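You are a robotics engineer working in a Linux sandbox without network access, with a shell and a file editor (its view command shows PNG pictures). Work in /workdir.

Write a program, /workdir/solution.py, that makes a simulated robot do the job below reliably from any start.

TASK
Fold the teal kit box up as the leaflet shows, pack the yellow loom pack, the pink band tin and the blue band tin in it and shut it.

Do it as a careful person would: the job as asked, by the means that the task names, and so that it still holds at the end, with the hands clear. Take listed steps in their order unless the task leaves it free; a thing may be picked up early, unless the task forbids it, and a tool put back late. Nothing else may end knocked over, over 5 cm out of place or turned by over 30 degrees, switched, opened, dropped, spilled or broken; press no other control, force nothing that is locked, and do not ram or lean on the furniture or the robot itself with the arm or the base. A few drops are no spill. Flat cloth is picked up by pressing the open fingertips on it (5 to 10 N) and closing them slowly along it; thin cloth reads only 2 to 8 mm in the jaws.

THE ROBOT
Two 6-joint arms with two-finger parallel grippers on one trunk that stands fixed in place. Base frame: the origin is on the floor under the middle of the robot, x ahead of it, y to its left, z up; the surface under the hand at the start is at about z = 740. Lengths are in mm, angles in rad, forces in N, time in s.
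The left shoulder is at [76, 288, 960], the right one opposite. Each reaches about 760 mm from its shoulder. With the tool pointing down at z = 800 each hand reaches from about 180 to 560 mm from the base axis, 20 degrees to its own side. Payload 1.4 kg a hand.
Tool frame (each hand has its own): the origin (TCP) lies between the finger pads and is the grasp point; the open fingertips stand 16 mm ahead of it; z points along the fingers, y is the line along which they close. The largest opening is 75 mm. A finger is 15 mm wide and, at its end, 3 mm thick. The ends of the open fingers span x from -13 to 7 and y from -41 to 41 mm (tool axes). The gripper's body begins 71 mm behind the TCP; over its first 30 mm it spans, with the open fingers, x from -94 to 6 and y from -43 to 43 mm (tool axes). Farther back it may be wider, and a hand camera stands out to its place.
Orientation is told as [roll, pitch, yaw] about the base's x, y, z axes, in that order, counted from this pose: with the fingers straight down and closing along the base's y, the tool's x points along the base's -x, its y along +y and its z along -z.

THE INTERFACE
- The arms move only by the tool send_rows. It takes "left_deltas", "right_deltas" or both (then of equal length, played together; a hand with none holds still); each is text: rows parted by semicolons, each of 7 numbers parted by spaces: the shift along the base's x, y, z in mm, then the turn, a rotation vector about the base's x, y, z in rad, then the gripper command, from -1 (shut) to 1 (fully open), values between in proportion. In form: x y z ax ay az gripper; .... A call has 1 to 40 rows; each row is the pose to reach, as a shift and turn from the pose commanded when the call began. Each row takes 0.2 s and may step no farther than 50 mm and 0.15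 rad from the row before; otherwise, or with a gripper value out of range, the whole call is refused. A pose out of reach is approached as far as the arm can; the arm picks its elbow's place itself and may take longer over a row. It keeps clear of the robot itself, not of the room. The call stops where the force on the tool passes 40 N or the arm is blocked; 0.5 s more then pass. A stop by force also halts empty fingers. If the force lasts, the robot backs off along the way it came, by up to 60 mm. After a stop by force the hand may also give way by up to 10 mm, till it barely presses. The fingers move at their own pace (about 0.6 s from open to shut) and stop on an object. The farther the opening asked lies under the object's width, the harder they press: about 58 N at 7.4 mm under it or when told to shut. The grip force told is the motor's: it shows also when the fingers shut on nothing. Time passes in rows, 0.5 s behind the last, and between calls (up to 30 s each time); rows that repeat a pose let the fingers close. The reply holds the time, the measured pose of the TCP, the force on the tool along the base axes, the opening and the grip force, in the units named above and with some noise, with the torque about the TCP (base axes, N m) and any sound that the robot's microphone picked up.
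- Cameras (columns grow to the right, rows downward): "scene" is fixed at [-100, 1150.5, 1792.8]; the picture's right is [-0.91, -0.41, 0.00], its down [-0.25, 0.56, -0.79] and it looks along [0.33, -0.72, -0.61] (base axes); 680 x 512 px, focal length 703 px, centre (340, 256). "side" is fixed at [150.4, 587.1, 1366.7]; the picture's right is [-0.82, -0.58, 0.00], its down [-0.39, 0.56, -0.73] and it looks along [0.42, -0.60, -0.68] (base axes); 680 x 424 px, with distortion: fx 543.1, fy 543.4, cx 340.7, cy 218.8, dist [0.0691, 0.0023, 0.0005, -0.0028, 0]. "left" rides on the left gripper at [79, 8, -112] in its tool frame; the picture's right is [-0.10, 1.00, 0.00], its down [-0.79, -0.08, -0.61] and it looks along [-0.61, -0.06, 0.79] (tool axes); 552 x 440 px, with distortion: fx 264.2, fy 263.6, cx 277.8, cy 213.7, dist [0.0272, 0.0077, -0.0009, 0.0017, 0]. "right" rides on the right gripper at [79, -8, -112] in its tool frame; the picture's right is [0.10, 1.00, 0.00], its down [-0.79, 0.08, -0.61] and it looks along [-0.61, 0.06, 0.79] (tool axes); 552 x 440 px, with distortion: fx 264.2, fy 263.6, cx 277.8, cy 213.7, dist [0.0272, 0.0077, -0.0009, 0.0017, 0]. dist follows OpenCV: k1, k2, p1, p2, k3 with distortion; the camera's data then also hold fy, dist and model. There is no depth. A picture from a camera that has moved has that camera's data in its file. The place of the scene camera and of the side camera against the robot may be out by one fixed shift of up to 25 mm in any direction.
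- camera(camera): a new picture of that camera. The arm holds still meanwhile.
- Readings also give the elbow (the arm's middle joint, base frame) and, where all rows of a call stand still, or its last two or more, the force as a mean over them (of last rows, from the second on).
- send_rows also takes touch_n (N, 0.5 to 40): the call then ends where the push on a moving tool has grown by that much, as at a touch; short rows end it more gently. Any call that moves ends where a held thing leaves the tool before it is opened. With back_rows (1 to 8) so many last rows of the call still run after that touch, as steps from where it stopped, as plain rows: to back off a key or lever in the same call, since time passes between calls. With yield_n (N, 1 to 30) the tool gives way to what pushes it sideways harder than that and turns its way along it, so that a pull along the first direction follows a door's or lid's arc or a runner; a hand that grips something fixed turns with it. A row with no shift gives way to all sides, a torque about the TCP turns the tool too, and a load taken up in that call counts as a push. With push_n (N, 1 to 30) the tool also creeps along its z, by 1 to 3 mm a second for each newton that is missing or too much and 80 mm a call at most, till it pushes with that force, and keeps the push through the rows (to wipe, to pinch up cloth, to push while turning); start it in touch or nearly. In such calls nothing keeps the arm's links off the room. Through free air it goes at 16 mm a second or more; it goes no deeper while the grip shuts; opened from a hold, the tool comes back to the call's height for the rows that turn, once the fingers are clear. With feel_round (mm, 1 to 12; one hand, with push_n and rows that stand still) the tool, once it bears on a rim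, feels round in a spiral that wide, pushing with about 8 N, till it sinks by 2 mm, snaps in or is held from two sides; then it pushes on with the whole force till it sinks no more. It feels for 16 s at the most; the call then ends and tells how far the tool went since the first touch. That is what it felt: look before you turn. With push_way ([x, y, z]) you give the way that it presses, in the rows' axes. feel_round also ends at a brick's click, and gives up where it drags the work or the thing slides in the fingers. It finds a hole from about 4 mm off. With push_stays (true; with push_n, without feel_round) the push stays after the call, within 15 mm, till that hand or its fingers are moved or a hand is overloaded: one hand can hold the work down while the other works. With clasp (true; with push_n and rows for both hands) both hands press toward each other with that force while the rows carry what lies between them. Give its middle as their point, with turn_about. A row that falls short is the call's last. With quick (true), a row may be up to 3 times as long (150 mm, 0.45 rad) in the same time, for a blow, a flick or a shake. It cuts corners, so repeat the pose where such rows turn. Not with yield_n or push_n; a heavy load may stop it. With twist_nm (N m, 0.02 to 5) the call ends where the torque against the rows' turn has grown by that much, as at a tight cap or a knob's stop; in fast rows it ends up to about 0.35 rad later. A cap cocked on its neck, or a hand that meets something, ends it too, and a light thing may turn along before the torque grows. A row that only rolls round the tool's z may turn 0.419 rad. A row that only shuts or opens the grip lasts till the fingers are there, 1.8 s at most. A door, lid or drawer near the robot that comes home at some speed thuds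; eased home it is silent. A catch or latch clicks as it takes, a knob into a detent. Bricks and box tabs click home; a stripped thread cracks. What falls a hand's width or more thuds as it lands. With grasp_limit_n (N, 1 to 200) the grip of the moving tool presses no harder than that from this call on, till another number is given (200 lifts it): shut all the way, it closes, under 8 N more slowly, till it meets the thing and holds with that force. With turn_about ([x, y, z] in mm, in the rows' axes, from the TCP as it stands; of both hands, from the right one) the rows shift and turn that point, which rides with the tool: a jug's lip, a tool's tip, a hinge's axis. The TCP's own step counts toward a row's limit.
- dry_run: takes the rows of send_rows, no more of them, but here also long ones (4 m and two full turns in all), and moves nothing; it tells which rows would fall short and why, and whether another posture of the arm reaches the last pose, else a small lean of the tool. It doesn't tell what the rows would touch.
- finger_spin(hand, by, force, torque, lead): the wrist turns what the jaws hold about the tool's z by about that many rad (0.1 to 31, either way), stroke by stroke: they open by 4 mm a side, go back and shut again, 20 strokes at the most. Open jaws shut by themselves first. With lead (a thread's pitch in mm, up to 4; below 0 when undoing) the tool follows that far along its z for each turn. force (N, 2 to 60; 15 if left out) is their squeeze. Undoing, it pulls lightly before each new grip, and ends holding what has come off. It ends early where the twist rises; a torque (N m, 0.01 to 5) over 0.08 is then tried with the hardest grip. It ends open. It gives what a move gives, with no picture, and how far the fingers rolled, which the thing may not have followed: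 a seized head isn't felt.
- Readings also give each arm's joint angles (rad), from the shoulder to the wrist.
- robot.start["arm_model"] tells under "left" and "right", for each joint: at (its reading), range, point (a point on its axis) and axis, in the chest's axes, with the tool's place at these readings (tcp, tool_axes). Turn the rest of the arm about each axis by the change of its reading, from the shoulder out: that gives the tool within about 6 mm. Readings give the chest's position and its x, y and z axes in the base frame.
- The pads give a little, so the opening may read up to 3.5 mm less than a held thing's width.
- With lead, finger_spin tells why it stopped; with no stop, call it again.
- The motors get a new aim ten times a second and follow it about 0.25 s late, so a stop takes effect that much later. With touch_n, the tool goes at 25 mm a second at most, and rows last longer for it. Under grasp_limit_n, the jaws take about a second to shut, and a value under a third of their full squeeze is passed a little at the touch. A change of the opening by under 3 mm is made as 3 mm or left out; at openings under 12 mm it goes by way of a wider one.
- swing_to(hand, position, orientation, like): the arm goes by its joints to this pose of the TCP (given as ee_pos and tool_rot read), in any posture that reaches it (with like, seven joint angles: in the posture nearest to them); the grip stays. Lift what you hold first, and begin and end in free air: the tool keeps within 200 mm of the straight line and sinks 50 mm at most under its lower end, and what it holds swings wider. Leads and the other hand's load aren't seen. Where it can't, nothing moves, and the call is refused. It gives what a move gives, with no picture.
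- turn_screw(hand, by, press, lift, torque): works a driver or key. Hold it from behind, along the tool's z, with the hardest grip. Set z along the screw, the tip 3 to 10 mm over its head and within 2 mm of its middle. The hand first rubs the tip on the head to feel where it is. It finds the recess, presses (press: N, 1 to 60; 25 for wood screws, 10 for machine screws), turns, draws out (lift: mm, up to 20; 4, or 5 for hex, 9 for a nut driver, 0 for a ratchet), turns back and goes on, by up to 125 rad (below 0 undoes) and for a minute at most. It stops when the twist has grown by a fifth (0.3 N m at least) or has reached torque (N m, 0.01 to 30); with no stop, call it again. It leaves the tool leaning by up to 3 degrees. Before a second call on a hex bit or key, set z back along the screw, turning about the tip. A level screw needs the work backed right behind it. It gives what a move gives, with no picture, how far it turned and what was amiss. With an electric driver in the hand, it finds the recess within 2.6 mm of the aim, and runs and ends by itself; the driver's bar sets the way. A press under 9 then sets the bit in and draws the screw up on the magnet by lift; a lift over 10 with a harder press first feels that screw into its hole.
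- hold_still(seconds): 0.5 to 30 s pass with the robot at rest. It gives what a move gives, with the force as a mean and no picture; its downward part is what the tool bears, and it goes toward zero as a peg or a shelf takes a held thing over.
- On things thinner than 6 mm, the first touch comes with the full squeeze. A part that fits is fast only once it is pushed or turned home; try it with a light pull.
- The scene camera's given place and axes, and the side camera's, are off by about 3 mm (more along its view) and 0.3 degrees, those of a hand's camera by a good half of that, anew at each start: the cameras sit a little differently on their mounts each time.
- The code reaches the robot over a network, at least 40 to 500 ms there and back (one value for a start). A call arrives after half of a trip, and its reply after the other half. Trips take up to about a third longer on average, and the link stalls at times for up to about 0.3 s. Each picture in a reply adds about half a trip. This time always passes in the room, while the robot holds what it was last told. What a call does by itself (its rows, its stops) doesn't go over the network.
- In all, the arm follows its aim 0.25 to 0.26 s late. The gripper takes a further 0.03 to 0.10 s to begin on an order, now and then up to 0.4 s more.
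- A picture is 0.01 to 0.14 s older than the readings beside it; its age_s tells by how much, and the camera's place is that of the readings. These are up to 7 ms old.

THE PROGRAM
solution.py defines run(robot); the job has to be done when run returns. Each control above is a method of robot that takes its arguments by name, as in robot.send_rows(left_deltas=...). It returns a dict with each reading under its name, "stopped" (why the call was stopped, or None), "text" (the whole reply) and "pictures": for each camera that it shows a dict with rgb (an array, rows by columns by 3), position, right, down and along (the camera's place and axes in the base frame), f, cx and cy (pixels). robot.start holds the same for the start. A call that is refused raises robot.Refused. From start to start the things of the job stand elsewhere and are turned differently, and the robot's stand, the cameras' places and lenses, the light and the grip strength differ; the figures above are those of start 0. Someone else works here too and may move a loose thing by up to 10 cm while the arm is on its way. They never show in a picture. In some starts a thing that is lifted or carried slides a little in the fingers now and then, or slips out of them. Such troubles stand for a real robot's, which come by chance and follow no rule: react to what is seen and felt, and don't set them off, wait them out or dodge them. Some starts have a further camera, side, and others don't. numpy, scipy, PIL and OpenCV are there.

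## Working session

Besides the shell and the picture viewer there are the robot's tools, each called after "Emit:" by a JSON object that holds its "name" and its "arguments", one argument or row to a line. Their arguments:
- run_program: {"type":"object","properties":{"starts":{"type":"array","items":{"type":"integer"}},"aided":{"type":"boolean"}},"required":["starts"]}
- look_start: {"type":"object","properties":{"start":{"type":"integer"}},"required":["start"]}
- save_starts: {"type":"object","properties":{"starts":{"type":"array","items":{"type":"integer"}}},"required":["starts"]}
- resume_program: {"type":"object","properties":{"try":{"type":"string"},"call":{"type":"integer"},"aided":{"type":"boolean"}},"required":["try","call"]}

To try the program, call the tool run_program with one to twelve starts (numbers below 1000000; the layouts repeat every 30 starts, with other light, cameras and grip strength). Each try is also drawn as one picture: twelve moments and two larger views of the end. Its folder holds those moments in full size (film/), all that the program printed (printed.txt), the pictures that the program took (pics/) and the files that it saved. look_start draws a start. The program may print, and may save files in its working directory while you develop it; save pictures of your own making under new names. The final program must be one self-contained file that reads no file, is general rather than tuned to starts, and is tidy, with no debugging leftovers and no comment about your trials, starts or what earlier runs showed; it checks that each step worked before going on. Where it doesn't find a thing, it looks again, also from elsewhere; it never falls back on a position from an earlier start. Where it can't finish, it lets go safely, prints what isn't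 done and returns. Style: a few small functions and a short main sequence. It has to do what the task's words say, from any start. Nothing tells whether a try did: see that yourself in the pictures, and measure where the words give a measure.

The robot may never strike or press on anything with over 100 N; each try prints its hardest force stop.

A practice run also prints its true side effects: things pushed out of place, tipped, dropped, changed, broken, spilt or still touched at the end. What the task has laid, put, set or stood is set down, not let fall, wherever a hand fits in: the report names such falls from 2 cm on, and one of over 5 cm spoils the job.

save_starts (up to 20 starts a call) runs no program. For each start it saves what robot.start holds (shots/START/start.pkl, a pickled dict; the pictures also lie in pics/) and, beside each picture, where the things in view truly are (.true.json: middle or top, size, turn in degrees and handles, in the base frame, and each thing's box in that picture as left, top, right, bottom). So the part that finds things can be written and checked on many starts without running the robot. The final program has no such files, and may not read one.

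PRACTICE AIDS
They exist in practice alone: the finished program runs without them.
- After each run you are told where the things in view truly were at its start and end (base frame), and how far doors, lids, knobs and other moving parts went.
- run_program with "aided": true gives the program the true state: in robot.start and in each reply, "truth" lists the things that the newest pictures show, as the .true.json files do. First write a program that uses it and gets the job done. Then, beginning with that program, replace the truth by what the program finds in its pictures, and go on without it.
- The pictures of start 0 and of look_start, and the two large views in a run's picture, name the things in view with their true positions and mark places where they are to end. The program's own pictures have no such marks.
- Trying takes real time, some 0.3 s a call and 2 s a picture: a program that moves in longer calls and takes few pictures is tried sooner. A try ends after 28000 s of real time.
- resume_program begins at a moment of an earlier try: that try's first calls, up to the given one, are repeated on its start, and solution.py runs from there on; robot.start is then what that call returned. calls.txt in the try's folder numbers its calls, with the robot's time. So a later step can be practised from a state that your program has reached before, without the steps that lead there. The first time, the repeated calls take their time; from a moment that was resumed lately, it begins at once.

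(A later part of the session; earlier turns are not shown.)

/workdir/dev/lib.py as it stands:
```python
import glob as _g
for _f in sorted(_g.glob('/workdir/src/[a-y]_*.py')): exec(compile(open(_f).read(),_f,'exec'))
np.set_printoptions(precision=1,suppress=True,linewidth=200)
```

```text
truly, at the start (base frame, mm): teal kit box middle [307.0, 38.0, 741.0], turned -106.0 degrees; yellow loom pack middle [382.0, -238.0, 758.0], turned -12.0 degrees; teal kit box inside top [311.0, 37.0, 742.0], turned -106.0 degrees; pink band tin middle [352.0, -385.0, 757.0], turned -12.0 degrees; blue band tin middle [367.0, -311.0, 757.0], turned -12.0 degrees; teal kit box front wall middle [234.0, 59.0, 741.0], turned to 0.0 degrees (shut 90.0, open 0.0); teal kit box right outer wall middle [277.0, -69.0, 741.0], turned to -0.0 degrees (shut 90.0, open 0.0); teal kit box right front ear middle [207.0, -43.0, 741.0], turned to -0.0 degrees (shut 90.0, open 0.0); teal kit box back wall middle [380.0, 18.0, 741.0], turned to -0.0 degrees (shut 90.0, open 0.0); teal kit box right wall top middle [269.0, -95.0, 741.0], turned to -0.0 degrees (shut 90.0, open 0.0); teal kit box right back ear middle [350.0, -83.0, 741.0], turned to 0.0 degrees (shut 90.0, open 0.0); party goods board middle [367.0, -311.0, 744.0], turned -12.0 degrees; teal kit box left front ear middle [264.0, 160.0, 741.0], turned to -0.0 degrees (shut 90.0, open 0.0); teal kit box left outer wall middle [337.0, 145.0, 741.0], turned to -0.0 degrees (shut 90.0, open 0.0); teal kit box right inner wall middle [262.0, -121.0, 741.0], turned to -0.0 degrees (shut 90.0, open 0.0); teal kit box left wall top middle [344.0, 171.0, 741.0], turned to -0.0 degrees (shut 90.0, open 0.0)
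truly, at the end (base frame, mm): teal kit box middle [393.0, 60.0, 741.0], turned -92.0 degrees; yellow loom pack middle [393.0, 58.0, 752.0], turned 0.0 degrees; teal kit box inside top [397.0, 60.0, 742.0], turned -92.0 degrees; pink band tin middle [394.0, 103.0, 751.0], turned 137.0 degrees; blue band tin middle [391.0, 14.0, 751.0], turned 121.0 degrees; party goods board middle [367.0, -311.0, 744.0], turned -12.0 degrees; teal kit box right wall top middle [391.0, -23.0, 791.0], turned to 94.2 degrees (shut 90.0, open 0.0); teal kit box left wall top middle [396.0, 144.0, 791.0], turned to 94.8 degrees (shut 90.0, open 0.0); teal kit box left front ear middle [366.0, 145.0, 765.0], turned to 89.4 degrees (shut 90.0, open 0.0); teal kit box right front ear middle [361.0, -22.0, 765.0], turned to 89.4 degrees (shut 90.0, open 0.0); teal kit box right outer wall middle [390.0, -26.0, 766.0], turned to 89.5 degrees (shut 90.0, open 0.0); teal kit box left outer wall middle [396.0, 146.0, 766.0], turned to 89.5 degrees (shut 90.0, open 0.0); teal kit box right inner wall middle [391.0, -20.0, 766.0], turned to 84.9 degrees (shut 90.0, open 0.0); teal kit box right lid wing middle [390.0, -15.0, 772.0], turned to 96.5 degrees (shut 90.0, open 0.0); teal kit box left inner wall middle [396.0, 141.0, 766.0], turned to 84.3 degrees (shut 90.0, open 0.0); teal kit box left lid wing middle [394.0, 136.0, 772.0], turned to 95.3 degrees (shut 90.0, open 0.0)
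truly, parts that move: teal kit box front wall turns from 90 (shut) to 0 (open) degrees: 0 at the start, 0 to 90.5 on the way, 89.4 at the end; teal kit box right outer wall turns from 90 (shut) to 0 (open) degrees: -0 at the start, -0 to 90.5 on the way, 89.5 at the end; teal kit box right front ear turns from 90 (shut) to 0 (open) degrees: -0 at the start, -0 to 172 on the way, 89.4 at the end; teal kit box back wall turns from 90 (shut) to 0 (open) degrees: -0 at the start, -0 to 159.8 on the way, 91 at the end; teal kit box right wall top turns from 90 (shut) to 0 (open) degrees: -0 at the start, -0.4 to 100.4 on the way, 94.2 at the end; teal kit box right back ear turns from 90 (shut) to 0 (open) degrees: 0 at the start, -52.8 to 172 on the way, 89.4 at the end; teal kit box left front ear turns from 90 (shut) to 0 (open) degrees: -0 at the start, -0 to 172 on the way, 89.4 at the end; teal kit box left outer wall turns from 90 (shut) to 0 (open) degrees: -0 at the start, -0 to 90.5 on the way, 89.5 at the end

start 406: the program ran to its end; ended at 903 s after 618 calls; force stops 0; side effects: none; picture: runs/152_start406/film.png
truly, at the start (base frame, mm): teal kit box middle [335.0, 74.0, 741.0], turned -56.0 degrees; yellow loom pack middle [287.0, -222.0, 758.0], turned 34.0 degrees; teal kit box inside top [338.0, 77.0, 742.0], turned -56.0 degrees; pink band tin middle [370.0, -347.0, 757.0], turned 34.0 degrees; blue band tin middle [328.0, -285.0, 757.0], turned 34.0 degrees; teal kit box front wall middle [272.0, 32.0, 741.0], turned to 0.0 degrees (shut 90.0, open 0.0); party goods board middle [328.0, -285.0, 744.0], turned 34.0 degrees; teal kit box right front ear middle [332.0, -55.0, 741.0], turned to -0.0 degrees (shut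 90.0, open 0.0); teal kit box left front ear middle [214.0, 120.0, 741.0], turned to -0.0 degrees (shut 90.0, open 0.0); teal kit box right outer wall middle [396.0, -18.0, 741.0], turned to -0.0 degrees (shut 90.0, open 0.0); teal kit box left outer wall middle [273.0, 166.0, 741.0], turned to -0.0 degrees (shut 90.0, open 0.0); teal kit box right wall top middle [412.0, -40.0, 741.0], turned to -0.0 degrees (shut 90.0, open 0.0); teal kit box back wall middle [398.0, 117.0, 741.0], turned to -0.0 degrees (shut 90.0, open 0.0); teal kit box left wall top middle [257.0, 189.0, 741.0], turned to -0.0 degrees (shut 90.0, open 0.0); teal kit box right inner wall middle [427.0, -63.0, 741.0], turned to -0.0 degrees (shut 90.0, open 0.0); teal kit box right back ear middle [455.0, 28.0, 741.0], turned to 0.0 degrees (shut 90.0, open 0.0)
truly, at the end (base frame, mm): teal kit box middle [391.0, 60.0, 741.0], turned -92.0 degrees; yellow loom pack middle [393.0, 59.0, 752.0], turned -1.0 degrees; teal kit box inside top [395.0, 60.0, 742.0], turned -92.0 degrees; pink band tin middle [388.0, 103.0, 751.0], turned -176.0 degrees; blue band tin middle [390.0, 15.0, 751.0], turned 168.0 degrees; party goods board middle [328.0, -285.0, 744.0], turned 34.0 degrees; teal kit box right wall top middle [387.0, -24.0, 791.0], turned to 94.5 degrees (shut 90.0, open 0.0); teal kit box left wall top middle [394.0, 143.0, 791.0], turned to 95.4 degrees (shut 90.0, open 0.0); teal kit box left front ear middle [365.0, 144.0, 765.0], turned to 89.4 degrees (shut 90.0, open 0.0); teal kit box right front ear middle [358.0, -23.0, 765.0], turned to 89.4 degrees (shut 90.0, open 0.0); teal kit box right outer wall middle [387.0, -26.0, 766.0], turned to 89.5 degrees (shut 90.0, open 0.0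); teal kit box left outer wall middle [394.0, 146.0, 766.0], turned to 89.5 degrees (shut 90.0, open 0.0); teal kit box right inner wall middle [388.0, -21.0, 766.0], turned to 84.7 degrees (shut 90.0, open 0.0); teal kit box right lid wing middle [387.0, -16.0, 771.0], turned to 94.8 degrees (shut 90.0, open 0.0); teal kit box left inner wall middle [394.0, 141.0, 766.0], turned to 83.7 degrees (shut 90.0, open 0.0); teal kit box left lid wing middle [393.0, 136.0, 771.0], turned to 94.5 degrees (shut 90.0, open 0.0)
truly, parts that move: teal kit box front wall turns from 90 (shut) to 0 (open) degrees: 0 at the start, 0 to 90.2 on the way, 89.2 at the end; teal kit box right front ear turns from 90 (shut) to 0 (open) degrees: -0 at the start, -0 to 172 on the way, 89.4 at the end; teal kit box left front ear turns from 90 (shut) to 0 (open) degrees: -0 at the start, -0 to 172 on the way, 89.4 at the end; teal kit box right outer wall turns from 90 (shut) to 0 (open) degrees: -0 at the start, -0 to 90.5 on the way, 89.5 at the end; teal kit box left outer wall turns from 90 (shut) to 0 (open) degrees: -0 at the start, -0.1 to 90.5 on the way, 89.5 at the end; teal kit box right wall top turns from 90 (shut) to 0 (open) degrees: -0 at the start, -0.4 to 100.5 on the way, 94.5 at the end; teal kit box back wall turns from 90 (shut) to 0 (open) degrees: -0 at the start, -0 to 162.2 on the way, 91.2 at the end; teal kit box left wall top turns from 90 (shut) to 0 (open) degrees: -0 at the start, -0.3 to 103.1 on the way, 95.4 at the end

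start 407: the program ran to its end; ended at 857 s after 579 calls; force stops 0; side effects: none; picture: runs/152_start407/film.png
truly, at the start (base frame, mm): teal kit box middle [348.0, 111.0, 741.0], turned -73.0 degrees; yellow loom pack middle [376.0, -240.0, 758.0], turned 85.0 degrees; teal kit box inside top [352.0, 112.0, 742.0], turned -73.0 degrees; pink band tin middle [526.0, -254.0, 757.0], turned 85.0 degrees; blue band tin middle [451.0, -247.0, 757.0], turned 85.0 degrees; teal kit box front wall middle [275.0, 89.0, 741.0], turned to 0.0 degrees (shut 90.0, open 0.0); teal kit box right front ear middle [308.0, -11.0, 741.0], turned to -0.0 degrees (shut 90.0, open 0.0); teal kit box right outer wall middle [380.0, 5.0, 741.0], turned to -0.0 degrees (shut 90.0, open 0.0); teal kit box back wall middle [421.0, 134.0, 741.0], turned to -0.0 degrees (shut 90.0, open 0.0); teal kit box right wall top middle [388.0, -21.0, 741.0], turned to -0.0 degrees (shut 90.0, open 0.0); teal kit box right back ear middle [450.0, 32.0, 741.0], turned to 0.0 degrees (shut 90.0, open 0.0); teal kit box left front ear middle [246.0, 190.0, 741.0], turned to -0.0 degrees (shut 90.0, open 0.0); teal kit box left outer wall middle [315.0, 217.0, 741.0], turned to -0.0 degrees (shut 90.0, open 0.0); teal kit box right inner wall middle [396.0, -46.0, 741.0], turned to -0.0 degrees (shut 90.0, open 0.0); teal kit box left wall top middle [307.0, 244.0, 741.0], turned to -0.0 degrees (shut 90.0, open 0.0); teal kit box left back ear middle [388.0, 234.0, 741.0], turned to 0.0 degrees (shut 90.0, open 0.0)
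truly, at the end (base frame, mm): teal kit box middle [398.0, 68.0, 741.0], turned -93.0 degrees; yellow loom pack middle [396.0, 66.0, 752.0], turned -2.0 degrees; teal kit box inside top [402.0, 68.0, 742.0], turned -93.0 degrees; pink band tin middle [395.0, 111.0, 751.0], turned -156.0 degrees; blue band tin middle [394.0, 21.0, 751.0], turned -157.0 degrees; party goods board middle [451.0, -247.0, 744.0], turned 85.0 degrees; teal kit box right wall top middle [393.0, -15.0, 791.0], turned to 94.3 degrees (shut 90.0, open 0.0); teal kit box left wall top middle [402.0, 152.0, 791.0], turned to 95.7 degrees (shut 90.0, open 0.0); teal kit box left front ear middle [373.0, 153.0, 765.0], turned to 89.4 degrees (shut 90.0, open 0.0); teal kit box right front ear middle [364.0, -14.0, 765.0], turned to 89.4 degrees (shut 90.0, open 0.0); teal kit box right outer wall middle [393.0, -18.0, 766.0], turned to 89.5 degrees (shut 90.0, open 0.0); teal kit box left outer wall middle [402.0, 154.0, 766.0], turned to 89.5 degrees (shut 90.0, open 0.0); teal kit box right inner wall middle [393.0, -12.0, 766.0], turned to 84.9 degrees (shut 90.0, open 0.0); teal kit box left inner wall middle [402.0, 149.0, 766.0], turned to 83.5 degrees (shut 90.0, open 0.0); teal kit box left lid wing middle [401.0, 145.0, 771.0], turned to 93.1 degrees (shut 90.0, open 0.0); teal kit box right lid wing middle [393.0, -7.0, 771.0], turned to 94.8 degrees (shut 90.0, open 0.0)
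truly, parts that move: teal kit box front wall turns from 90 (shut) to 0 (open) degrees: 0 at the start, 0 to 92 on the way, 89.3 at the end; teal kit box right front ear turns from 90 (shut) to 0 (open) degrees: -0 at the start, -0 to 172 on the way, 89.4 at the end; teal kit box right outer wall turns from 90 (shut) to 0 (open) degrees: -0 at the start, -0 to 90.5 on the way, 89.5 at the end; teal kit box back wall turns from 90 (shut) to 0 (open) degrees: -0 at the start, -0 to 160.7 on the way, 91.2 at the end; teal kit box right wall top turns from 90 (shut) to 0 (open) degrees: -0 at the start, -0.4 to 100.3 on the way, 94.3 at the end; teal kit box right back ear turns from 90 (shut) to 0 (open) degrees: 0 at the start, -55.6 to 172 on the way, 89.5 at the end; teal kit box left front ear turns from 90 (shut) to 0 (open) degrees: -0 at the start, -0 to 172 on the way, 89.4 at the end; teal kit box left outer wall turns from 90 (shut) to 0 (open) degrees: -0 at the start, -0.1 to 90.5 on the way, 89.5 at the end

start 408: the program ran to its end; ended at 772 s after 619 calls; force stops 0; side effects: none; picture: runs/152_start408/film.png
truly, at the start (base frame, mm): teal kit box middle [318.0, 115.0, 741.0], turned -107.0 degrees; yellow loom pack middle [420.0, -313.0, 758.0], turned -121.0 degrees; teal kit box inside top [322.0, 114.0, 742.0], turned -107.0 degrees; pink band tin middle [291.0, -236.0, 757.0], turned -121.0 degrees; blue band tin middle [355.0, -275.0, 757.0], turned -121.0 degrees; teal kit box right outer wall middle [285.0, 9.0, 741.0], turned to -0.0 degrees (shut 90.0, open 0.0); teal kit box right wall top middle [277.0, -17.0, 741.0], turned to -0.0 degrees (shut 90.0, open 0.0); teal kit box right front ear middle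 [216.0, 37.0, 741.0], turned to -0.0 degrees (shut 90.0, open 0.0); party goods board middle [355.0, -275.0, 744.0], turned -121.0 degrees; teal kit box right inner wall middle [270.0, -42.0, 741.0], turned to -0.0 degrees (shut 90.0, open 0.0); teal kit box right back ear middle [358.0, -7.0, 741.0], turned to 0.0 degrees (shut 90.0, open 0.0); teal kit box front wall middle [246.0, 138.0, 741.0], turned to 0.0 degrees (shut 90.0, open 0.0); teal kit box back wall middle [391.0, 93.0, 741.0], turned to -0.0 degrees (shut 90.0, open 0.0); teal kit box right lid wing middle [436.0, -21.0, 741.0], turned to 0.0 degrees (shut 90.0, open 0.0); teal kit box lid middle [462.0, 71.0, 741.0], turned to -0.0 degrees (shut 90.0, open 0.0); teal kit box left outer wall middle [351.0, 222.0, 741.0], turned to -0.0 degrees (shut 90.0, open 0.0)
truly, at the end (base frame, mm): teal kit box middle [393.0, 59.0, 741.0], turned -93.0 degrees; yellow loom pack middle [391.0, 60.0, 752.0], turned 178.0 degrees; teal kit box inside top [397.0, 59.0, 742.0], turned -93.0 degrees; pink band tin middle [394.0, 109.0, 751.0], turned 28.0 degrees; blue band tin middle [393.0, 18.0, 751.0], turned 12.0 degrees; party goods board middle [355.0, -275.0, 744.0], turned -121.0 degrees; teal kit box right wall top middle [389.0, -24.0, 791.0], turned to 90.8 degrees (shut 90.0, open 0.0); teal kit box left wall top middle [397.0, 143.0, 791.0], turned to 93.9 degrees (shut 90.0, open 0.0); teal kit box left front ear middle [368.0, 144.0, 765.0], turned to 89.4 degrees (shut 90.0, open 0.0); teal kit box right outer wall middle [389.0, -27.0, 766.0], turned to 89.5 degrees (shut 90.0, open 0.0); teal kit box left outer wall middle [397.0, 145.0, 766.0], turned to 89.5 degrees (shut 90.0, open 0.0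); teal kit box right inner wall middle [389.0, -22.0, 767.0], turned to 88.3 degrees (shut 90.0, open 0.0); teal kit box right lid wing middle [388.0, -18.0, 771.0], turned to 92.0 degrees (shut 90.0, open 0.0); teal kit box left inner wall middle [397.0, 140.0, 766.0], turned to 85.3 degrees (shut 90.0, open 0.0); teal kit box left lid wing middle [396.0, 136.0, 771.0], turned to 93.0 degrees (shut 90.0, open 0.0); teal kit box right back ear middle [417.0, -26.0, 764.0], turned to 89.4 degrees (shut 90.0, open 0.0)
truly, parts that move: teal kit box right outer wall turns from 90 (shut) to 0 (open) degrees: -0 at the start, -0 to 90.5 on the way, 89.5 at the end; teal kit box right wall top turns from 90 (shut) to 0 (open) degrees: -0 at the start, -0.4 to 100.2 on the way, 90.8 at the end; teal kit box right front ear turns from 90 (shut) to 0 (open) degrees: -0 at the start, -0 to 172 on the way, 89.4 at the end; teal kit box right inner wall turns from 90 (shut) to 0 (open) degrees: -0 at the start, -0 to 107.7 on the way, 88.3 at the end; teal kit box right back ear turns from 90 (shut) to 0 (open) degrees: 0 at the start, -39.1 to 172 on the way, 89.4 at the end; teal kit box front wall turns from 90 (shut) to 0 (open) degrees: 0 at the start, -0.1 to 91 on the way, 89.3 at the end; teal kit box back wall turns from 90 (shut) to 0 (open) degrees: -0 at the start, -0 to 156.8 on the way, 91.2 at the end; teal kit box right lid wing turns from 90 (shut) to 0 (open) degrees: 0 at the start, -0.4 to 172 on the way, 92 at the end

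start 409: the program ran to its end; ended at 922 s after 805 calls; force stops 0; side effects: none; picture: runs/152_start409/film.png
truly, at the start (base frame, mm): teal kit box middle [334.0, 22.0, 741.0], turned -115.0 degrees; yellow loom pack middle [396.0, -427.0, 758.0], turned 152.0 degrees; teal kit box inside top [338.0, 20.0, 742.0], turned -115.0 degrees; pink band tin middle [467.0, -295.0, 757.0], turned 152.0 degrees; blue band tin middle [431.0, -361.0, 757.0], turned 152.0 degrees; teal kit box front wall middle [266.0, 53.0, 741.0], turned to 0.0 degrees (shut 90.0, open 0.0); teal kit box right front ear middle [223.0, -43.0, 741.0], turned to -0.0 degrees (shut 90.0, open 0.0); teal kit box right outer wall middle [288.0, -79.0, 741.0], turned to -0.0 degrees (shut 90.0, open 0.0); party goods board middle [431.0, -361.0, 744.0], turned 152.0 degrees; teal kit box right wall top middle [277.0, -104.0, 741.0], turned to -0.0 degrees (shut 90.0, open 0.0); teal kit box back wall middle [403.0, -10.0, 741.0], turned to -0.0 degrees (shut 90.0, open 0.0); teal kit box right inner wall middle [265.0, -128.0, 741.0], turned to -0.0 degrees (shut 90.0, open 0.0); teal kit box left front ear middle [311.0, 149.0, 741.0], turned to -0.0 degrees (shut 90.0, open 0.0); teal kit box right back ear middle [358.0, -105.0, 741.0], turned to 0.0 degrees (shut 90.0, open 0.0); teal kit box left outer wall middle [381.0, 123.0, 741.0], turned to -0.0 degrees (shut 90.0, open 0.0); teal kit box left wall top middle [392.0, 148.0, 741.0], turned to -0.0 degrees (shut 90.0, open 0.0)
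truly, at the end (base frame, mm): teal kit box middle [402.0, 54.0, 741.0], turned -94.0 degrees; yellow loom pack middle [398.0, 55.0, 752.0], turned 179.0 degrees; teal kit box inside top [406.0, 54.0, 742.0], turned -94.0 degrees; pink band tin middle [397.0, 101.0, 751.0], turned -74.0 degrees; blue band tin middle [397.0, 7.0, 751.0], turned -61.0 degrees; teal kit box right wall top middle [397.0, -29.0, 791.0], turned to 93.8 degrees (shut 90.0, open 0.0); teal kit box left wall top middle [407.0, 138.0, 791.0], turned to 94.4 degrees (shut 90.0, open 0.0); teal kit box left front ear middle [378.0, 140.0, 765.0], turned to 89.4 degrees (shut 90.0, open 0.0); teal kit box right front ear middle [367.0, -27.0, 765.0], turned to 89.4 degrees (shut 90.0, open 0.0); teal kit box right outer wall middle [397.0, -32.0, 766.0], turned to 89.5 degrees (shut 90.0, open 0.0); teal kit box left outer wall middle [407.0, 140.0, 766.0], turned to 89.5 degrees (shut 90.0, open 0.0); teal kit box right inner wall middle [397.0, -26.0, 766.0], turned to 85.3 degrees (shut 90.0, open 0.0); teal kit box right lid wing middle [396.0, -22.0, 771.0], turned to 92.9 degrees (shut 90.0, open 0.0); teal kit box left inner wall middle [407.0, 135.0, 766.0], turned to 84.8 degrees (shut 90.0, open 0.0); teal kit box left lid wing middle [406.0, 131.0, 771.0], turned to 93.2 degrees (shut 90.0, open 0.0); teal kit box right back ear middle [425.0, -31.0, 764.0], turned to 89.5 degrees (shut 90.0, open 0.0)
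truly, parts that move: teal kit box front wall turns from 90 (shut) to 0 (open) degrees: 0 at the start, 0 to 93.8 on the way, 89.2 at the end; teal kit box right front ear turns from 90 (shut) to 0 (open) degrees: -0 at the start, -0 to 172 on the way, 89.4 at the end; teal kit box right outer wall turns from 90 (shut) to 0 (open) degrees: -0 at the start, -0 to 90.5 on the way, 89.5 at the end; teal kit box right wall top turns from 90 (shut) to 0 (open) degrees: -0 at the start, -0.3 to 100.4 on the way, 93.8 at the end; teal kit box back wall turns from 90 (shut) to 0 (open) degrees: -0 at the start, -0 to 160.9 on the way, 91.3 at the end; teal kit box right inner wall turns from 90 (shut) to 0 (open) degrees: -0 at the start, -0 to 103.3 on the way, 85.3 at the end; teal kit box left front ear turns from 90 (shut) to 0 (open) degrees: -0 at the start, -0 to 172 on the way, 89.4 at the end; teal kit box right back ear turns from 90 (shut) to 0 (open) degrees: 0 at the start, -56.1 to 170.1 on the way, 89.5 at the end

start 410: the program ran to its end; ended at 752 s after 612 calls; force stops 0; side effects: none; picture: runs/152_start410/film.png
truly, at the start (base frame, mm): teal kit box middle [298.0, 108.0, 741.0], turned -56.0 degrees; yellow loom pack middle [430.0, -170.0, 758.0], turned -65.0 degrees; teal kit box inside top [301.0, 110.0, 742.0], turned -56.0 degrees; pink band tin middle [294.0, -234.0, 757.0], turned -65.0 degrees; blue band tin middle [362.0, -202.0, 757.0], turned -65.0 degrees; party goods board middle [362.0, -202.0, 744.0], turned -65.0 degrees; teal kit box back wall middle [361.0, 150.0, 741.0], turned to -0.0 degrees (shut 90.0, open 0.0); teal kit box front wall middle [235.0, 65.0, 741.0], turned to 0.0 degrees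 (shut 90.0, open 0.0); teal kit box right outer wall middle [360.0, 16.0, 741.0], turned to -0.0 degrees (shut 90.0, open 0.0); teal kit box right back ear middle [418.0, 62.0, 741.0], turned to 0.0 degrees (shut 90.0, open 0.0); teal kit box left outer wall middle [236.0, 200.0, 741.0], turned to -0.0 degrees (shut 90.0, open 0.0); teal kit box left back ear middle [301.0, 237.0, 741.0], turned to 0.0 degrees (shut 90.0, open 0.0); teal kit box right inner wall middle [390.0, -29.0, 741.0], turned to -0.0 degrees (shut 90.0, open 0.0); teal kit box right wall top middle [375.0, -7.0, 741.0], turned to -0.0 degrees (shut 90.0, open 0.0); teal kit box right front ear middle [295.0, -21.0, 741.0], turned to -0.0 degrees (shut 90.0, open 0.0); teal kit box lid middle [423.0, 192.0, 741.0], turned to -0.0 degrees (shut 90.0, open 0.0)
truly, at the end (base frame, mm): teal kit box middle [396.0, 59.0, 741.0], turned -93.0 degrees; yellow loom pack middle [390.0, 59.0, 752.0], turned -2.0 degrees; teal kit box inside top [400.0, 58.0, 742.0], turned -93.0 degrees; pink band tin middle [392.0, 106.0, 751.0], turned 82.0 degrees; blue band tin middle [389.0, 15.0, 751.0], turned 53.0 degrees; party goods board middle [362.0, -202.0, 744.0], turned -65.0 degrees; teal kit box left wall top middle [401.0, 142.0, 791.0], turned to 94.4 degrees (shut 90.0, open 0.0); teal kit box right wall top middle [391.0, -25.0, 791.0], turned to 90.6 degrees (shut 90.0, open 0.0); teal kit box left front ear middle [371.0, 144.0, 765.0], turned to 89.4 degrees (shut 90.0, open 0.0); teal kit box right front ear middle [362.0, -23.0, 765.0], turned to 89.4 degrees (shut 90.0, open 0.0); teal kit box left outer wall middle [401.0, 144.0, 766.0], turned to 89.5 degrees (shut 90.0, open 0.0); teal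 kit box right outer wall middle [391.0, -27.0, 766.0], turned to 89.5 degrees (shut 90.0, open 0.0); teal kit box left inner wall middle [400.0, 139.0, 766.0], turned to 84.7 degrees (shut 90.0, open 0.0); teal kit box left lid wing middle [399.0, 134.0, 771.0], turned to 94.9 degrees (shut 90.0, open 0.0); teal kit box right inner wall middle [391.0, -22.0, 767.0], turned to 88.6 degrees (shut 90.0, open 0.0); teal kit box right lid wing middle [391.0, -18.0, 771.0], turned to 92.4 degrees (shut 90.0, open 0.0)
truly, parts that move: teal kit box back wall turns from 90 (shut) to 0 (open) degrees: -0 at the start, -0 to 158 on the way, 91.3 at the end; teal kit box front wall turns from 90 (shut) to 0 (open) degrees: 0 at the start, 0 to 93.5 on the way, 89.2 at the end; teal kit box right outer wall turns from 90 (shut) to 0 (open) degrees: -0 at the start, -0 to 90.5 on the way, 89.5 at the end; teal kit box right back ear turns from 90 (shut) to 0 (open) degrees: 0 at the start, -45.3 to 169.5 on the way, 89.5 at the end; teal kit box left outer wall turns from 90 (shut) to 0 (open) degrees: -0 at the start, -0.1 to 90.5 on the way, 89.5 at the end; teal kit box left back ear turns from 90 (shut) to 0 (open) degrees: 0 at the start, -45.2 to 168.5 on the way, 89.4 at the end; teal kit box right inner wall turns from 90 (shut) to 0 (open) degrees: -0 at the start, -0 to 105.8 on the way, 88.6 at the end; teal kit box right wall top turns from 90 (shut) to 0 (open) degrees: -0 at the start, -0.3 to 100 on the way, 90.6 at the end

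start 411: the program ran to its end; ended at 936 s after 573 calls; force stops 0; side effects: none; picture: runs/152_start411/film.png
truly, at the start (base frame, mm): teal kit box middle [343.0, 282.0, 741.0], turned -101.0 degrees; yellow loom pack middle [436.0, -39.0, 758.0], turned -41.0 degrees; teal kit box inside top [347.0, 281.0, 742.0], turned -101.0 degrees; pink band tin middle [338.0, -153.0, 757.0], turned -41.0 degrees; blue band tin middle [387.0, -96.0, 757.0], turned -41.0 degrees; teal kit box back wall middle [418.0, 267.0, 741.0], turned to -0.0 degrees (shut 90.0, open 0.0); teal kit box front wall middle [269.0, 296.0, 741.0], turned to 0.0 degrees (shut 90.0, open 0.0); teal kit box right outer wall middle [322.0, 173.0, 741.0], turned to -0.0 degrees (shut 90.0, open 0.0); teal kit box left outer wall middle [365.0, 390.0, 741.0], turned to -0.0 degrees (shut 90.0, open 0.0); teal kit box right back ear middle [396.0, 164.0, 741.0], turned to 0.0 degrees (shut 90.0, open 0.0); teal kit box left back ear middle [437.0, 370.0, 741.0], turned to 0.0 degrees (shut 90.0, open 0.0); teal kit box right front ear middle [250.0, 193.0, 741.0], turned to -0.0 degrees (shut 90.0, open 0.0); teal kit box right wall top middle [316.0, 146.0, 741.0], turned to -0.0 degrees (shut 90.0, open 0.0); teal kit box left front ear middle [291.0, 399.0, 741.0], turned to -0.0 degrees (shut 90.0, open 0.0); teal kit box lid middle [491.0, 252.0, 741.0], turned to -0.0 degrees (shut 90.0, open 0.0); teal kit box left wall top middle [370.0, 417.0, 741.0], turned to -0.0 degrees (shut 90.0, open 0.0)
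truly, at the end (base frame, mm): teal kit box middle [393.0, 126.0, 741.0], turned -93.0 degrees; yellow loom pack middle [385.0, 123.0, 752.0], turned -2.0 degrees; teal kit box inside top [397.0, 126.0, 742.0], turned -93.0 degrees; pink band tin middle [390.0, 170.0, 751.0], turned 62.0 degrees; blue band tin middle [392.0, 76.0, 751.0], turned 60.0 degrees; party goods board middle [387.0, -98.0, 744.0], turned -41.0 degrees; teal kit box right wall top middle [388.0, 42.0, 791.0], turned to 89.8 degrees (shut 90.0, open 0.0); teal kit box left wall top middle [397.0, 209.0, 791.0], turned to 95.0 degrees (shut 90.0, open 0.0); teal kit box left front ear middle [368.0, 211.0, 765.0], turned to 89.4 degrees (shut 90.0, open 0.0); teal kit box right front ear middle [358.0, 44.0, 765.0], turned to 89.4 degrees (shut 90.0, open 0.0); teal kit box right outer wall middle [388.0, 40.0, 766.0], turned to 89.5 degrees (shut 90.0, open 0.0); teal kit box left outer wall middle [397.0, 212.0, 766.0], turned to 89.5 degrees (shut 90.0, open 0.0); teal kit box right inner wall middle [388.0, 45.0, 767.0], turned to 89.3 degrees (shut 90.0, open 0.0); teal kit box left inner wall middle [397.0, 207.0, 766.0], turned to 84.2 degrees (shut 90.0, open 0.0); teal kit box right lid wing middle [387.0, 50.0, 771.0], turned to 95.8 degrees (shut 90.0, open 0.0); teal kit box left lid wing middle [396.0, 202.0, 771.0], turned to 95.2 degrees (shut 90.0, open 0.0)
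truly, parts that move: teal kit box back wall turns from 90 (shut) to 0 (open) degrees: -0 at the start, -0 to 161.4 on the way, 91.3 at the end; teal kit box front wall turns from 90 (shut) to 0 (open) degrees: 0 at the start, 0 to 91 on the way, 89.2 at the end; teal kit box right outer wall turns from 90 (shut) to 0 (open) degrees: -0 at the start, -0.1 to 90.5 on the way, 89.5 at the end; teal kit box left outer wall turns from 90 (shut) to 0 (open) degrees: -0 at the start, -0 to 90.5 on the way, 89.5 at the end; teal kit box right back ear turns from 90 (shut) to 0 (open) degrees: 0 at the start, -58.3 to 172 on the way, 89.4 at the end; teal kit box left back ear turns from 90 (shut) to 0 (open) degrees: 0 at the start, -58.3 to 168.8 on the way, 89.4 at the end; teal kit box right front ear turns from 90 (shut) to 0 (open) degrees: -0 at the start, -0 to 172 on the way, 89.4 at the end; teal kit box right wall top turns from 90 (shut) to 0 (open) degrees: -0 at the start, -0.3 to 100.4 on the way, 89.8 at the end
```

View /workdir/runs/152_start401/film.png

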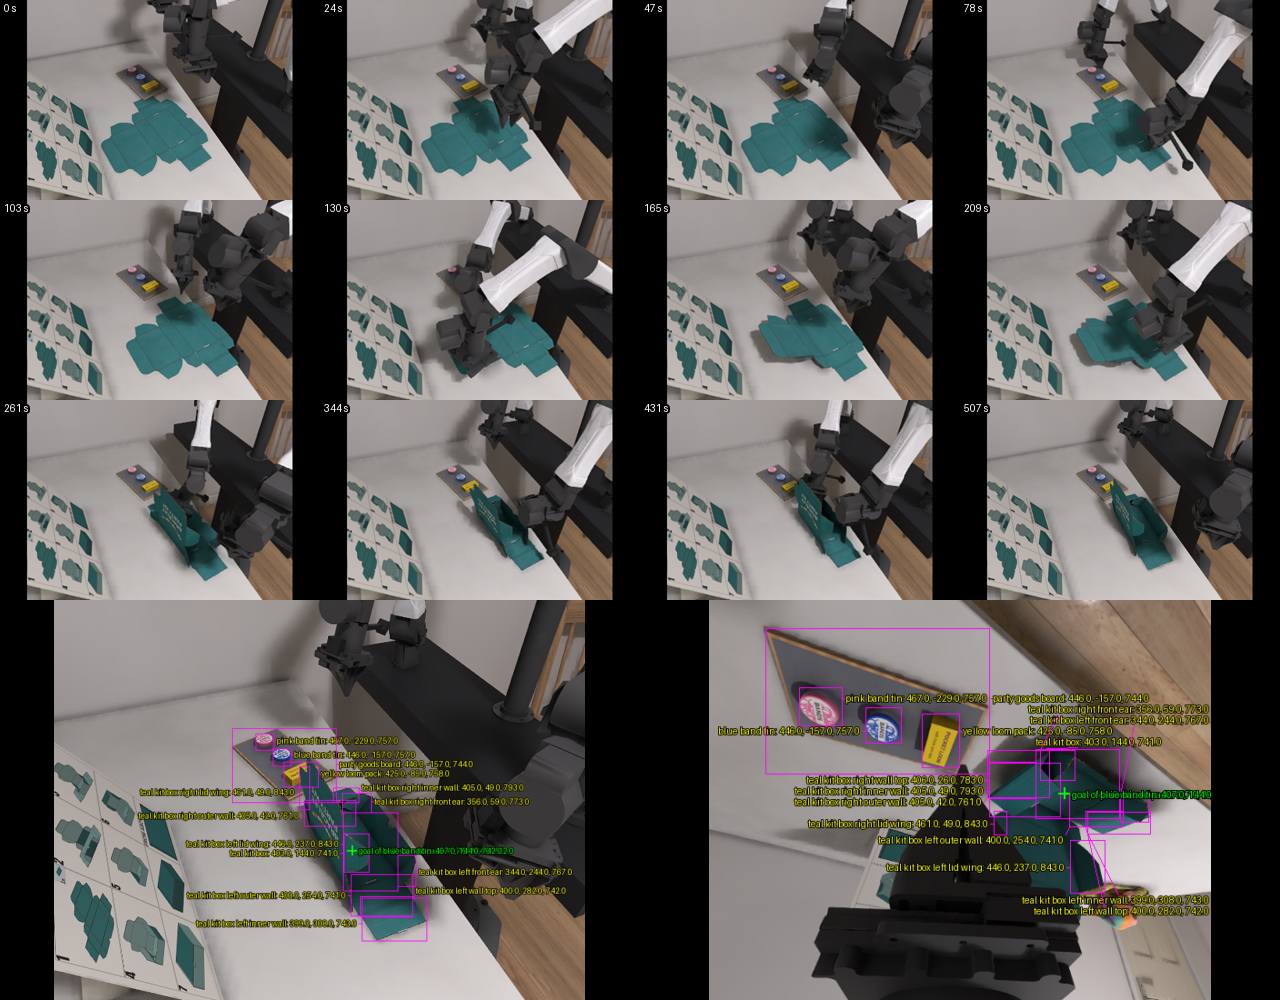

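View /workdir/runs/152_start405/film.png

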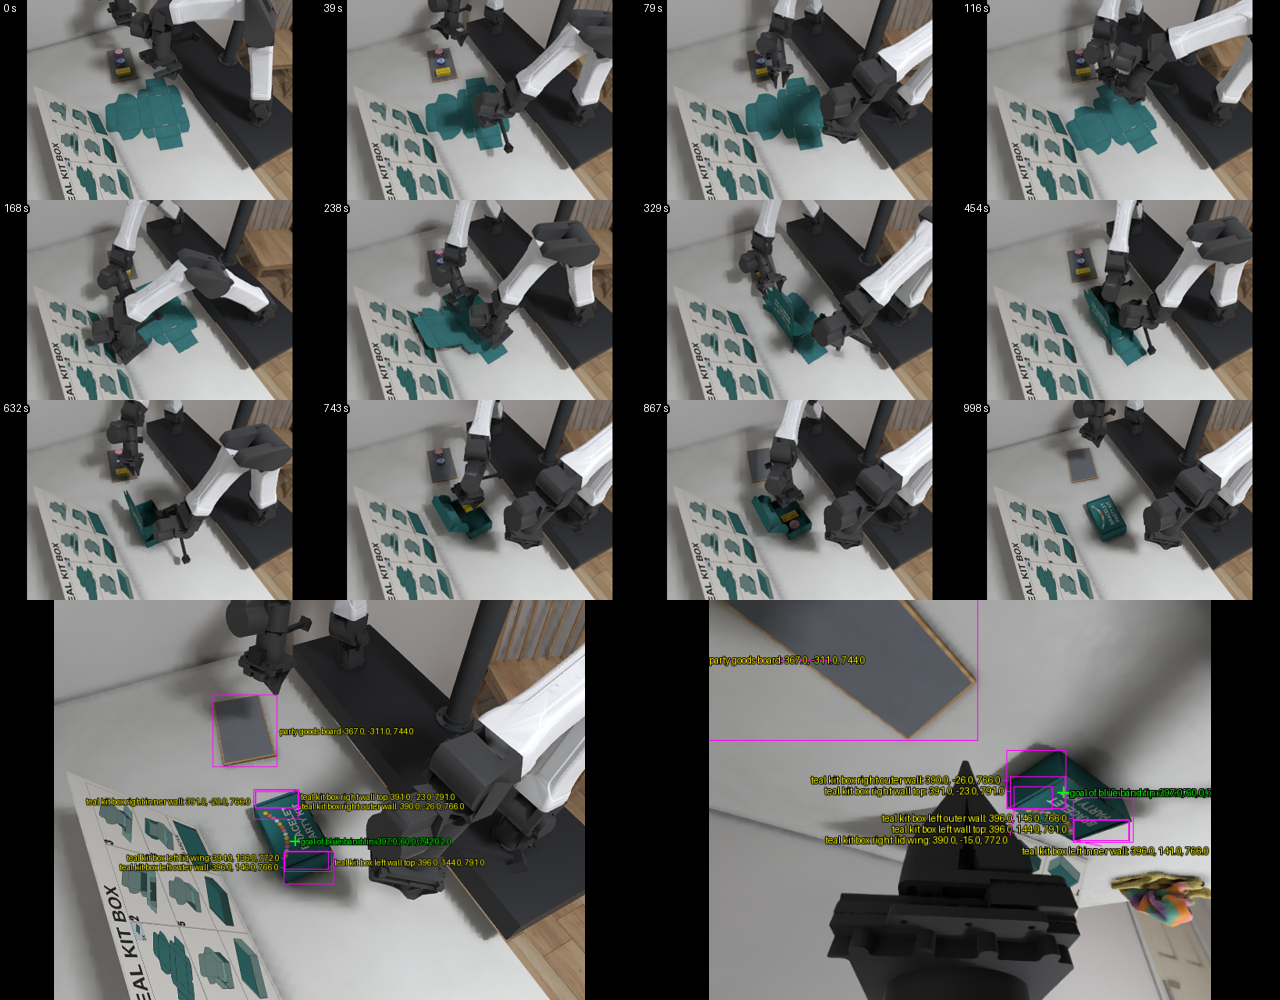

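```bash
cd /workdir && cp solution.py bak/solution_152.py && ls runs/152_start401 runs/152_start401/pics | head -80 && sed -n 1,12p runs/152_start401/calls.txt | cut -c1-300; cat dev/h.py; cat dev/full.py
```

```text
runs/152_start401:
calls.txt
film
film.png
pics
printed.txt
solution.py

runs/152_start401/pics:
000_left.json
000_left.png
000_right.json
000_right.png
000_scene.json
000_scene.png
000_side.json
000_side.png
006_left.json
006_left.png
009_left.json
009_left.png
013_left.json
013_left.png
016_left.json
016_left.png
020_left.json
020_left.png
023_left.json
023_left.png
027_left.json
027_left.png
030_left.json
030_left.png
034_left.json
034_left.png
040_right.json
040_right.png
043_right.json
043_right.png
047_right.json
047_right.png
050_right.json
050_right.png
054_right.json
054_right.png
057_right.json
057_right.png
061_right.json
061_right.png
064_right.json
064_right.png
068_right.json
068_right.png
074_left.json
074_left.png
077_right.json
077_right.png
097_left.json
097_left.png
113_left.json
113_left.png
171_left.json
171_left.png
219_left.json
219_left.png
251_left.json
251_left.png
274_right.json
274_right.png
288_right.json
288_right.png
322_right.json
322_right.png
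332_right.json
332_right.png
343_right.json
343_right.png
367_right.json
367_right.png
376_right.json
1 1.0 s dry_run
2 3.0 s send_rows
3 3.1 s dry_run
4 5.3 s send_rows
5 5.4 s camera
6 6.0 s dry_run
7 8.0 s send_rows
8 8.0 s camera
9 8.4 s dry_run
10 11.0 s send_rows
11 11.1 s camera
12 11.7 s dry_run
"""development harness: logging, saved states, kinematic fake"""
import pickle,glob,os,sys,atexit,traceback
import lib
from lib import *
import boxm,body,util,kin
SH={'front':'fw','back':'bw','lid':'l','tuck':'tf'}
for s,c in((-1,'l'),(1,'r')): SH.update({(n,s):c+k for n,k in(('front ear','fe'),('back ear','be'),('wing','lw'),('outer','ow'),('top','wt'),('inner','iw'))})
LONG={v:k for k,v in SH.items()}
class Proxy:
    def __init__(s,robot): s.r=robot;s.start=robot.start;s.Refused=robot.Refused;s.n=0;s.truth={};s.A={};s.note(robot.start)
    def note(s,r):
        s.A={}
        for t in r.get('truth') or []:
            s.truth[t['name']]=t
            if 'now' in t: s.A[''.join(w[0] for w in t['name'][13:].split())]=t['now']
    def __getattr__(s,k):
        def f(**a):
            r=getattr(s.r,k)(**a)
            if k=='dry_run':
                s.n+=1
                if 'fall short' in r['text']: print('   ! dry',r['text'][:250])
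                return r
            s.n+=1;s.last=r
            if k=='camera': s.note(r)
            else:
                for hh in ('left','right'):
                    if hh+'_wrist_force' in r and norm(r[hh+'_wrist_force'])>27: print('   F',s.n,hh,np.array(r[hh+'_wrist_force']))
                odd=[l for l in r['text'].split('\n') if l.strip() and not l.startswith(('left_','right_','chest','clock','left joints','right joints','stops so far'))]
                if odd: print('   !',s.n,' / '.join(odd)[:220])
            return r
        return f
def save(g):
    if not FAKE: pickle.dump(({k:v for k,v in vars(g).items() if k!='robot'},g.robot.n,g.robot.truth),open(f'st{g.robot.n}.pkl','wb'))
FAKE=bool(os.environ.get('FAKE'))
WATCH={}
class Dev(Rig):
    def together(g,*a,**k):
        save(g);Rig.together(g,*a,**k);save(g)
        f=sys._getframe(1)
        while 'a_core' in f.f_code.co_filename: f=f.f_back
        if not FAKE and f.f_code.co_name in WATCH:
            for s in a[0]: say(g,s,f'{f.f_code.co_name}:{f.f_lineno}')
            if WATCH[f.f_code.co_name]: see(g,*[list(a[0])[0] if c=='own' else c for c in WATCH[f.f_code.co_name].split()])
    def view(g,c):
        save(g);v=Rig.view(g,c);save(g)
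        if not FAKE and c in NAME: pickle.dump((v.pose,g.box,g.folds,g.robot.last.get('truth'),g.robot.last['pictures'],getattr(g,'world',None)),open(f'v{g.robot.n}.pkl','wb'))
        return v
def load(state):
    return pickle.load(open(glob.glob(f'/workdir/runs/{state[0]:03d}*'+(f'start{state[2]}' if len(state)>2 else ''))[0]+f'/st{state[1]}.pkl','rb'))
def begin(robot,state=None):
    p=Proxy(robot)
    if isinstance(state,list): state=min(state,key=lambda st:abs(st[2]%30-robot.n) if FAKE else sum(norm(a.reading[:3,3]-robot.start[a.name+'_ee_pos']) for a in load(st)[0]['arms'].values()))
    if state: g=Dev.__new__(Dev);d,p.n,p.truth=load(state);vars(g).update(d);g.robot=p;[vars(a).setdefault('adrift',False) for a in g.arms.values()]
    else: g=Dev(p)
    if FAKE: robot.attach(g,state)
    return g
def felt(g,s):
    a=g.arms[s];e=(a.solve(a.command,a.q)[0]-a.q)*a.STIFFNESS-a.drift*a.FRICTION;SG=np.array([.4,.6,.7,.06,.06,.05])
    return g.box[:3,:3].T@np.linalg.lstsq(a.levers(a.q)/SG[:,None],e/SG,rcond=None)[0]*(s,1,1)
def say(g,s,msg=''):
    if not FAKE: print(f'[{g.robot.n}]',msg,NAME[s][0],'aim',g.aim(s)[:3,3],'at',g.tip(s)[:3,3],'F',felt(g,s),'w',g.arms[s].opening)
def true_box(g):
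    B=util.boxT(g.robot.truth['teal kit box']);B[2,3]-=1;return B
def anchor(g): g.world=g.box@inv(true_box(g))
def report(g,only=None):
    if FAKE: return
    if 'teal kit box' not in g.robot.truth: return print()
    T=inv(g.box)@getattr(g,'world',np.eye(4))@true_box(g)
    print(f'[{g.robot.n}] box',T[:3,3].round(),round(heading(T)),'tilt',g.robot.truth['teal kit box']['tilt'],' '.join(f'{k}={v:.0f}' for k,v in sorted(g.robot.A.items()) if abs(v)>2.5 and (only is None or k in only.split())))
def see(g,*cs,only=None):
    A={}
    if FAKE: return
    for c in cs or ('side',): g.view(c);A.update(g.robot.A)
    g.robot.A=A;report(g,only)
class Fake:
    class Refused(Exception): pass
    def __init__(s,n):
        n%=30;s.start=util.start(n);s.n=n;s.t=0;s.start['truth']=list(util.truth(n).values());s.g=None
        s.mount={k:inv(kin.read(s.start,k))@View(s.start['pictures'][k]).pose for k in NAME.values()}
        s.K={k:kin.Kin(s.start['arm_model'][k]) for k in NAME.values()};s.worst={}
    def attach(s,g,state):
        _truth['g']=g;s.g=g;s.T={a.name:a.command for a in g.arms.values()};s.q={a.name:a.q for a in g.arms.values()};s.w={a.name:a.width for a in g.arms.values()}
        lib.Arm.lag=lambda *a:0;lib.Arm.learn=lambda a,*b:a.sightings.append(0) or 0
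        for a in g.arms.values(): s.T[a.name]=a.command=a.planned=a.chain(a.goal)[0];s.q[a.name]=a.goal
    def out(s):
        o=dict(stopped=None,text='clock '+os.environ.get('CLICK','click'))
        for h in NAME.values():
            j=np.zeros(7);j[kin.JI]=s.q[h]
            o.update({h+'_ee_pos':s.T[h][:3,3],h+'_tool_rot':Rotation.from_matrix(s.T[h][:3,:3]@kin.R0).as_euler('xyz'),h+'_joint angles':j,h+'_grip_width':max(s.w[h],5.7 if any(f.name in('pinch_side','crease_wing','shut_lid') for f in traceback.extract_stack()) else 1.2)})
        return o
    def send_rows(s,**k):
        g=s.g;R={h:np.array([r.split() for r in k[h+'_deltas'].split(';')],float) for h in NAME.values() if h+'_deltas' in k};C=dict(s.T);m=[999]*5;hit={}
        for i in range(len(next(iter(R.values())))):
            s.t+=.2
            for h in R:
                r=R[h][i];T=pose(r[3:6])@C[h];T[:3,3]=C[h][:3,3]+r[:3];a=g.arms[LEFT if h=='left' else RIGHT]
                assert steps(T,s.T[h],50,.15)==1 and abs(r[6])<=1
                s.T[h]=T;s.q[h]=a.solve(T,s.q[h])[0];s.w[h]=(r[6]+1)*37.5;m[3]=min(m[3],np.degrees(s.K[h].margin(s.q[h]).min()))
                if os.environ.get('HIT'):
                    for kk,d in boxm.near(inv(g.box)@a.tcp(s.q[h]),s.w[h],-a.side,{SH[n]:v for n,v in g.folds.items()},('floor',)).items():
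                        if kk[1][0]!='f' or os.environ['HIT']=='2': hit[(h[0],)+kk]=min(hit.get((h[0],)+kk,99),d)
            S=[body.spheres(s.K[a.name],s.q[a.name]+a.error[:6],s.w[a.name],-a.side) for a in g.arms.values()]
            m[:3]=np.minimum(m[:3],[body.gap(*S),min(map(body.beam,S)),min((a[22:,2]-a[22:,3]).min() for a in S)-740])
            m[4]=min(m[4],body.gap(S[0][48:],S[1]),body.gap(S[0],S[1][50:]))
        s.t+=.7;f=sys._getframe()
        while f and not(f.f_code.co_filename.endswith('.py') and ('/src/' in f.f_code.co_filename and 'a_core' not in f.f_code.co_filename or 'solution' in f.f_code.co_filename or '/tmp/' in f.f_code.co_filename)): f=f.f_back
        where=f'{f.f_code.co_name}:{f.f_lineno}'
        bad=' '.join(f'{n}{v:.0f}' for n,v,l in zip(('arms','beam','table','joint','wrist'),m,(28,33,8,4,68)) if v<l)+''.join(f" {'/'.join(k)}:{d:.0f}" for k,d in hit.items())
        k_=where+'lr'[list(R)[0]=='right']
        if bad and bad not in s.worst.get(k_,''): s.worst[k_]=(s.worst.get(k_,'')+' '+bad).strip()
        return s.out()
    def camera(s,camera):
        g=s.g;p=dict(s.start['pictures'][camera]);v=View(p)
        if camera in s.T:
            a=g.arms[LEFT if camera=='left' else RIGHT];T=s.T[camera]@s.mount[camera];p.update(position=T[:3,3],right=T[:3,0],down=T[:3,1],along=T[:3,2]);v.pose=a.camera(s.q[camera],s.mount[camera])
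        im=np.full(p['rgb'].shape,200,np.uint8);at=v.project(placed(g.box@panel_frames(g.folds),OWNER,SAMPLES[:,0]))
        for i in range(len(PANELS)): cv2.fillPoly(im,[np.int32(at[OWNER==i]*8)],(30,110,115),shift=3)
        p['rgb']=cv2.GaussianBlur(im,(0,0),.7);return dict(pictures={camera:p},text='')
    def swing_to(s,**k): return s.out()
    def hold_still(s,seconds): return s.out()
    def dry_run(s,**k): return dict(text='')
def loc(g,s,*loose):
    n=look(g,s,*[LONG[k] for k in loose])
    if not FAKE: print('locate',n,{k:round(g.folds[LONG[k]]) for k in loose});report(g)
def ymin(g):
    return np.clip(max(t['centre'][1] for k,t in g.robot.truth.items() if k.endswith(('tin','pack')) and not k.startswith('goal'))+272,80,240)
AFTER={};OPT={}
POST=dict(start_back_wall={'back':37},start_front_wall={'front':19},fold_back_wall={'back':88},fold_tuck={'lid':-44},shut_lid={'lid':90})
def _wrap(n):
    f=getattr(lib,n)
    def w(g,*a,**k):
        if not FAKE and n in AFTER: print(f'[{g.robot.n}] >',n,*[x for x in a if isinstance(x,(int,str))])
        r=f(g,*a,**k)
        if not FAKE and n=='locate': print('',{SH[x]:round(g.folds.get(x,0)) for x in a[1:]},end=' ');report(g)
        if not FAKE and n=='look' and hasattr(g,'world') and OPT.get('truthfix'):
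            T=g.world@true_box(g);T=spot(T[0,3],T[1,3],heading(T)+90)
            if steps(T,g.box,6,.06)>1: print('   TRUTHFIX');g.box=T
        if not FAKE and AFTER.get(n): see(g,*AFTER[n].split())
        if FAKE: g.folds.update(POST.get(n,{}))
        if not FAKE: save(g)
        return r
    setattr(lib,n,w);globals()[n]=w
for _n,_f in list(vars(lib).items()):
    if type(_f).__name__=='function' and _f.__code__.co_varnames[:1]==('rig',) and _n not in ('seen_from','grip_on','packing_spot'): _wrap(_n)
if FAKE:
    _truth={}
    def _find(v,k,support=7): t=_truth[k];return shift(*t['centre'][:2],747)@rz(t['yaw']+90) if support>2 else _truth['g'].box
    lib.find_thing=_find
    lib.Rig.grasp=lambda g,s,f:(g.move(s,(g.aim(s),36)),36)[1]
    _init=Fake.__init__
    def _i(s,n): _init(s,n);_truth.update(util.truth(n))
    Fake.__init__=_i

def main(f):
    """prints go to log.txt; only lines printed with out() and the result reach the reply"""
    def run(robot):
        if FAKE: return f(robot)
        import time
        sys.stdout=open('log.txt','w',buffering=1)
        try: f(robot);e=OPT.get('end','finished')
        except Exception as x:
            traceback.print_exc(file=sys.stdout)
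            e=f'{type(x).__name__} {x} '+' '.join(f'{t.name}:{t.lineno}' for t in traceback.extract_tb(x.__traceback__) if ('/src/' in t.filename and 'a_core' not in t.filename) or 'solution' in t.filename)
        sys.stdout.close();sys.stdout=sys.__stdout__;print(e,*[l.strip()[:150] for l in open('log.txt') if l.startswith(('Trying','   at'))],sep='\n')
    return run

def once(g,i):
    """one attempt only"""
    st=STEPS[i];getattr(lib,st[1].__name__)(g,*st[2])
def go(g,first=0,last=99):
    for i,st in enumerate(STEPS):
        if not first<=i<=last: continue
        if not FAKE: print(f'[{g.robot.n}] #{i}')
        if not achieve(g,*st): print('Not done:',st[0]);OPT['end']='NOT DONE '+st[0];break
        if i==0 and not FAKE and 'teal kit box' in g.robot.truth: anchor(g)
    if last==99: finish(g)
import sys;sys.path.insert(0,'/workdir/dev')
from h import *
AFTER.update(raise_side='',pinch_side='scene',lock_side='scene',crease_wing='scene',put='',take='')
lib.DEBUG=not FAKE
@main
def run(robot):
    go(begin(robot))
```

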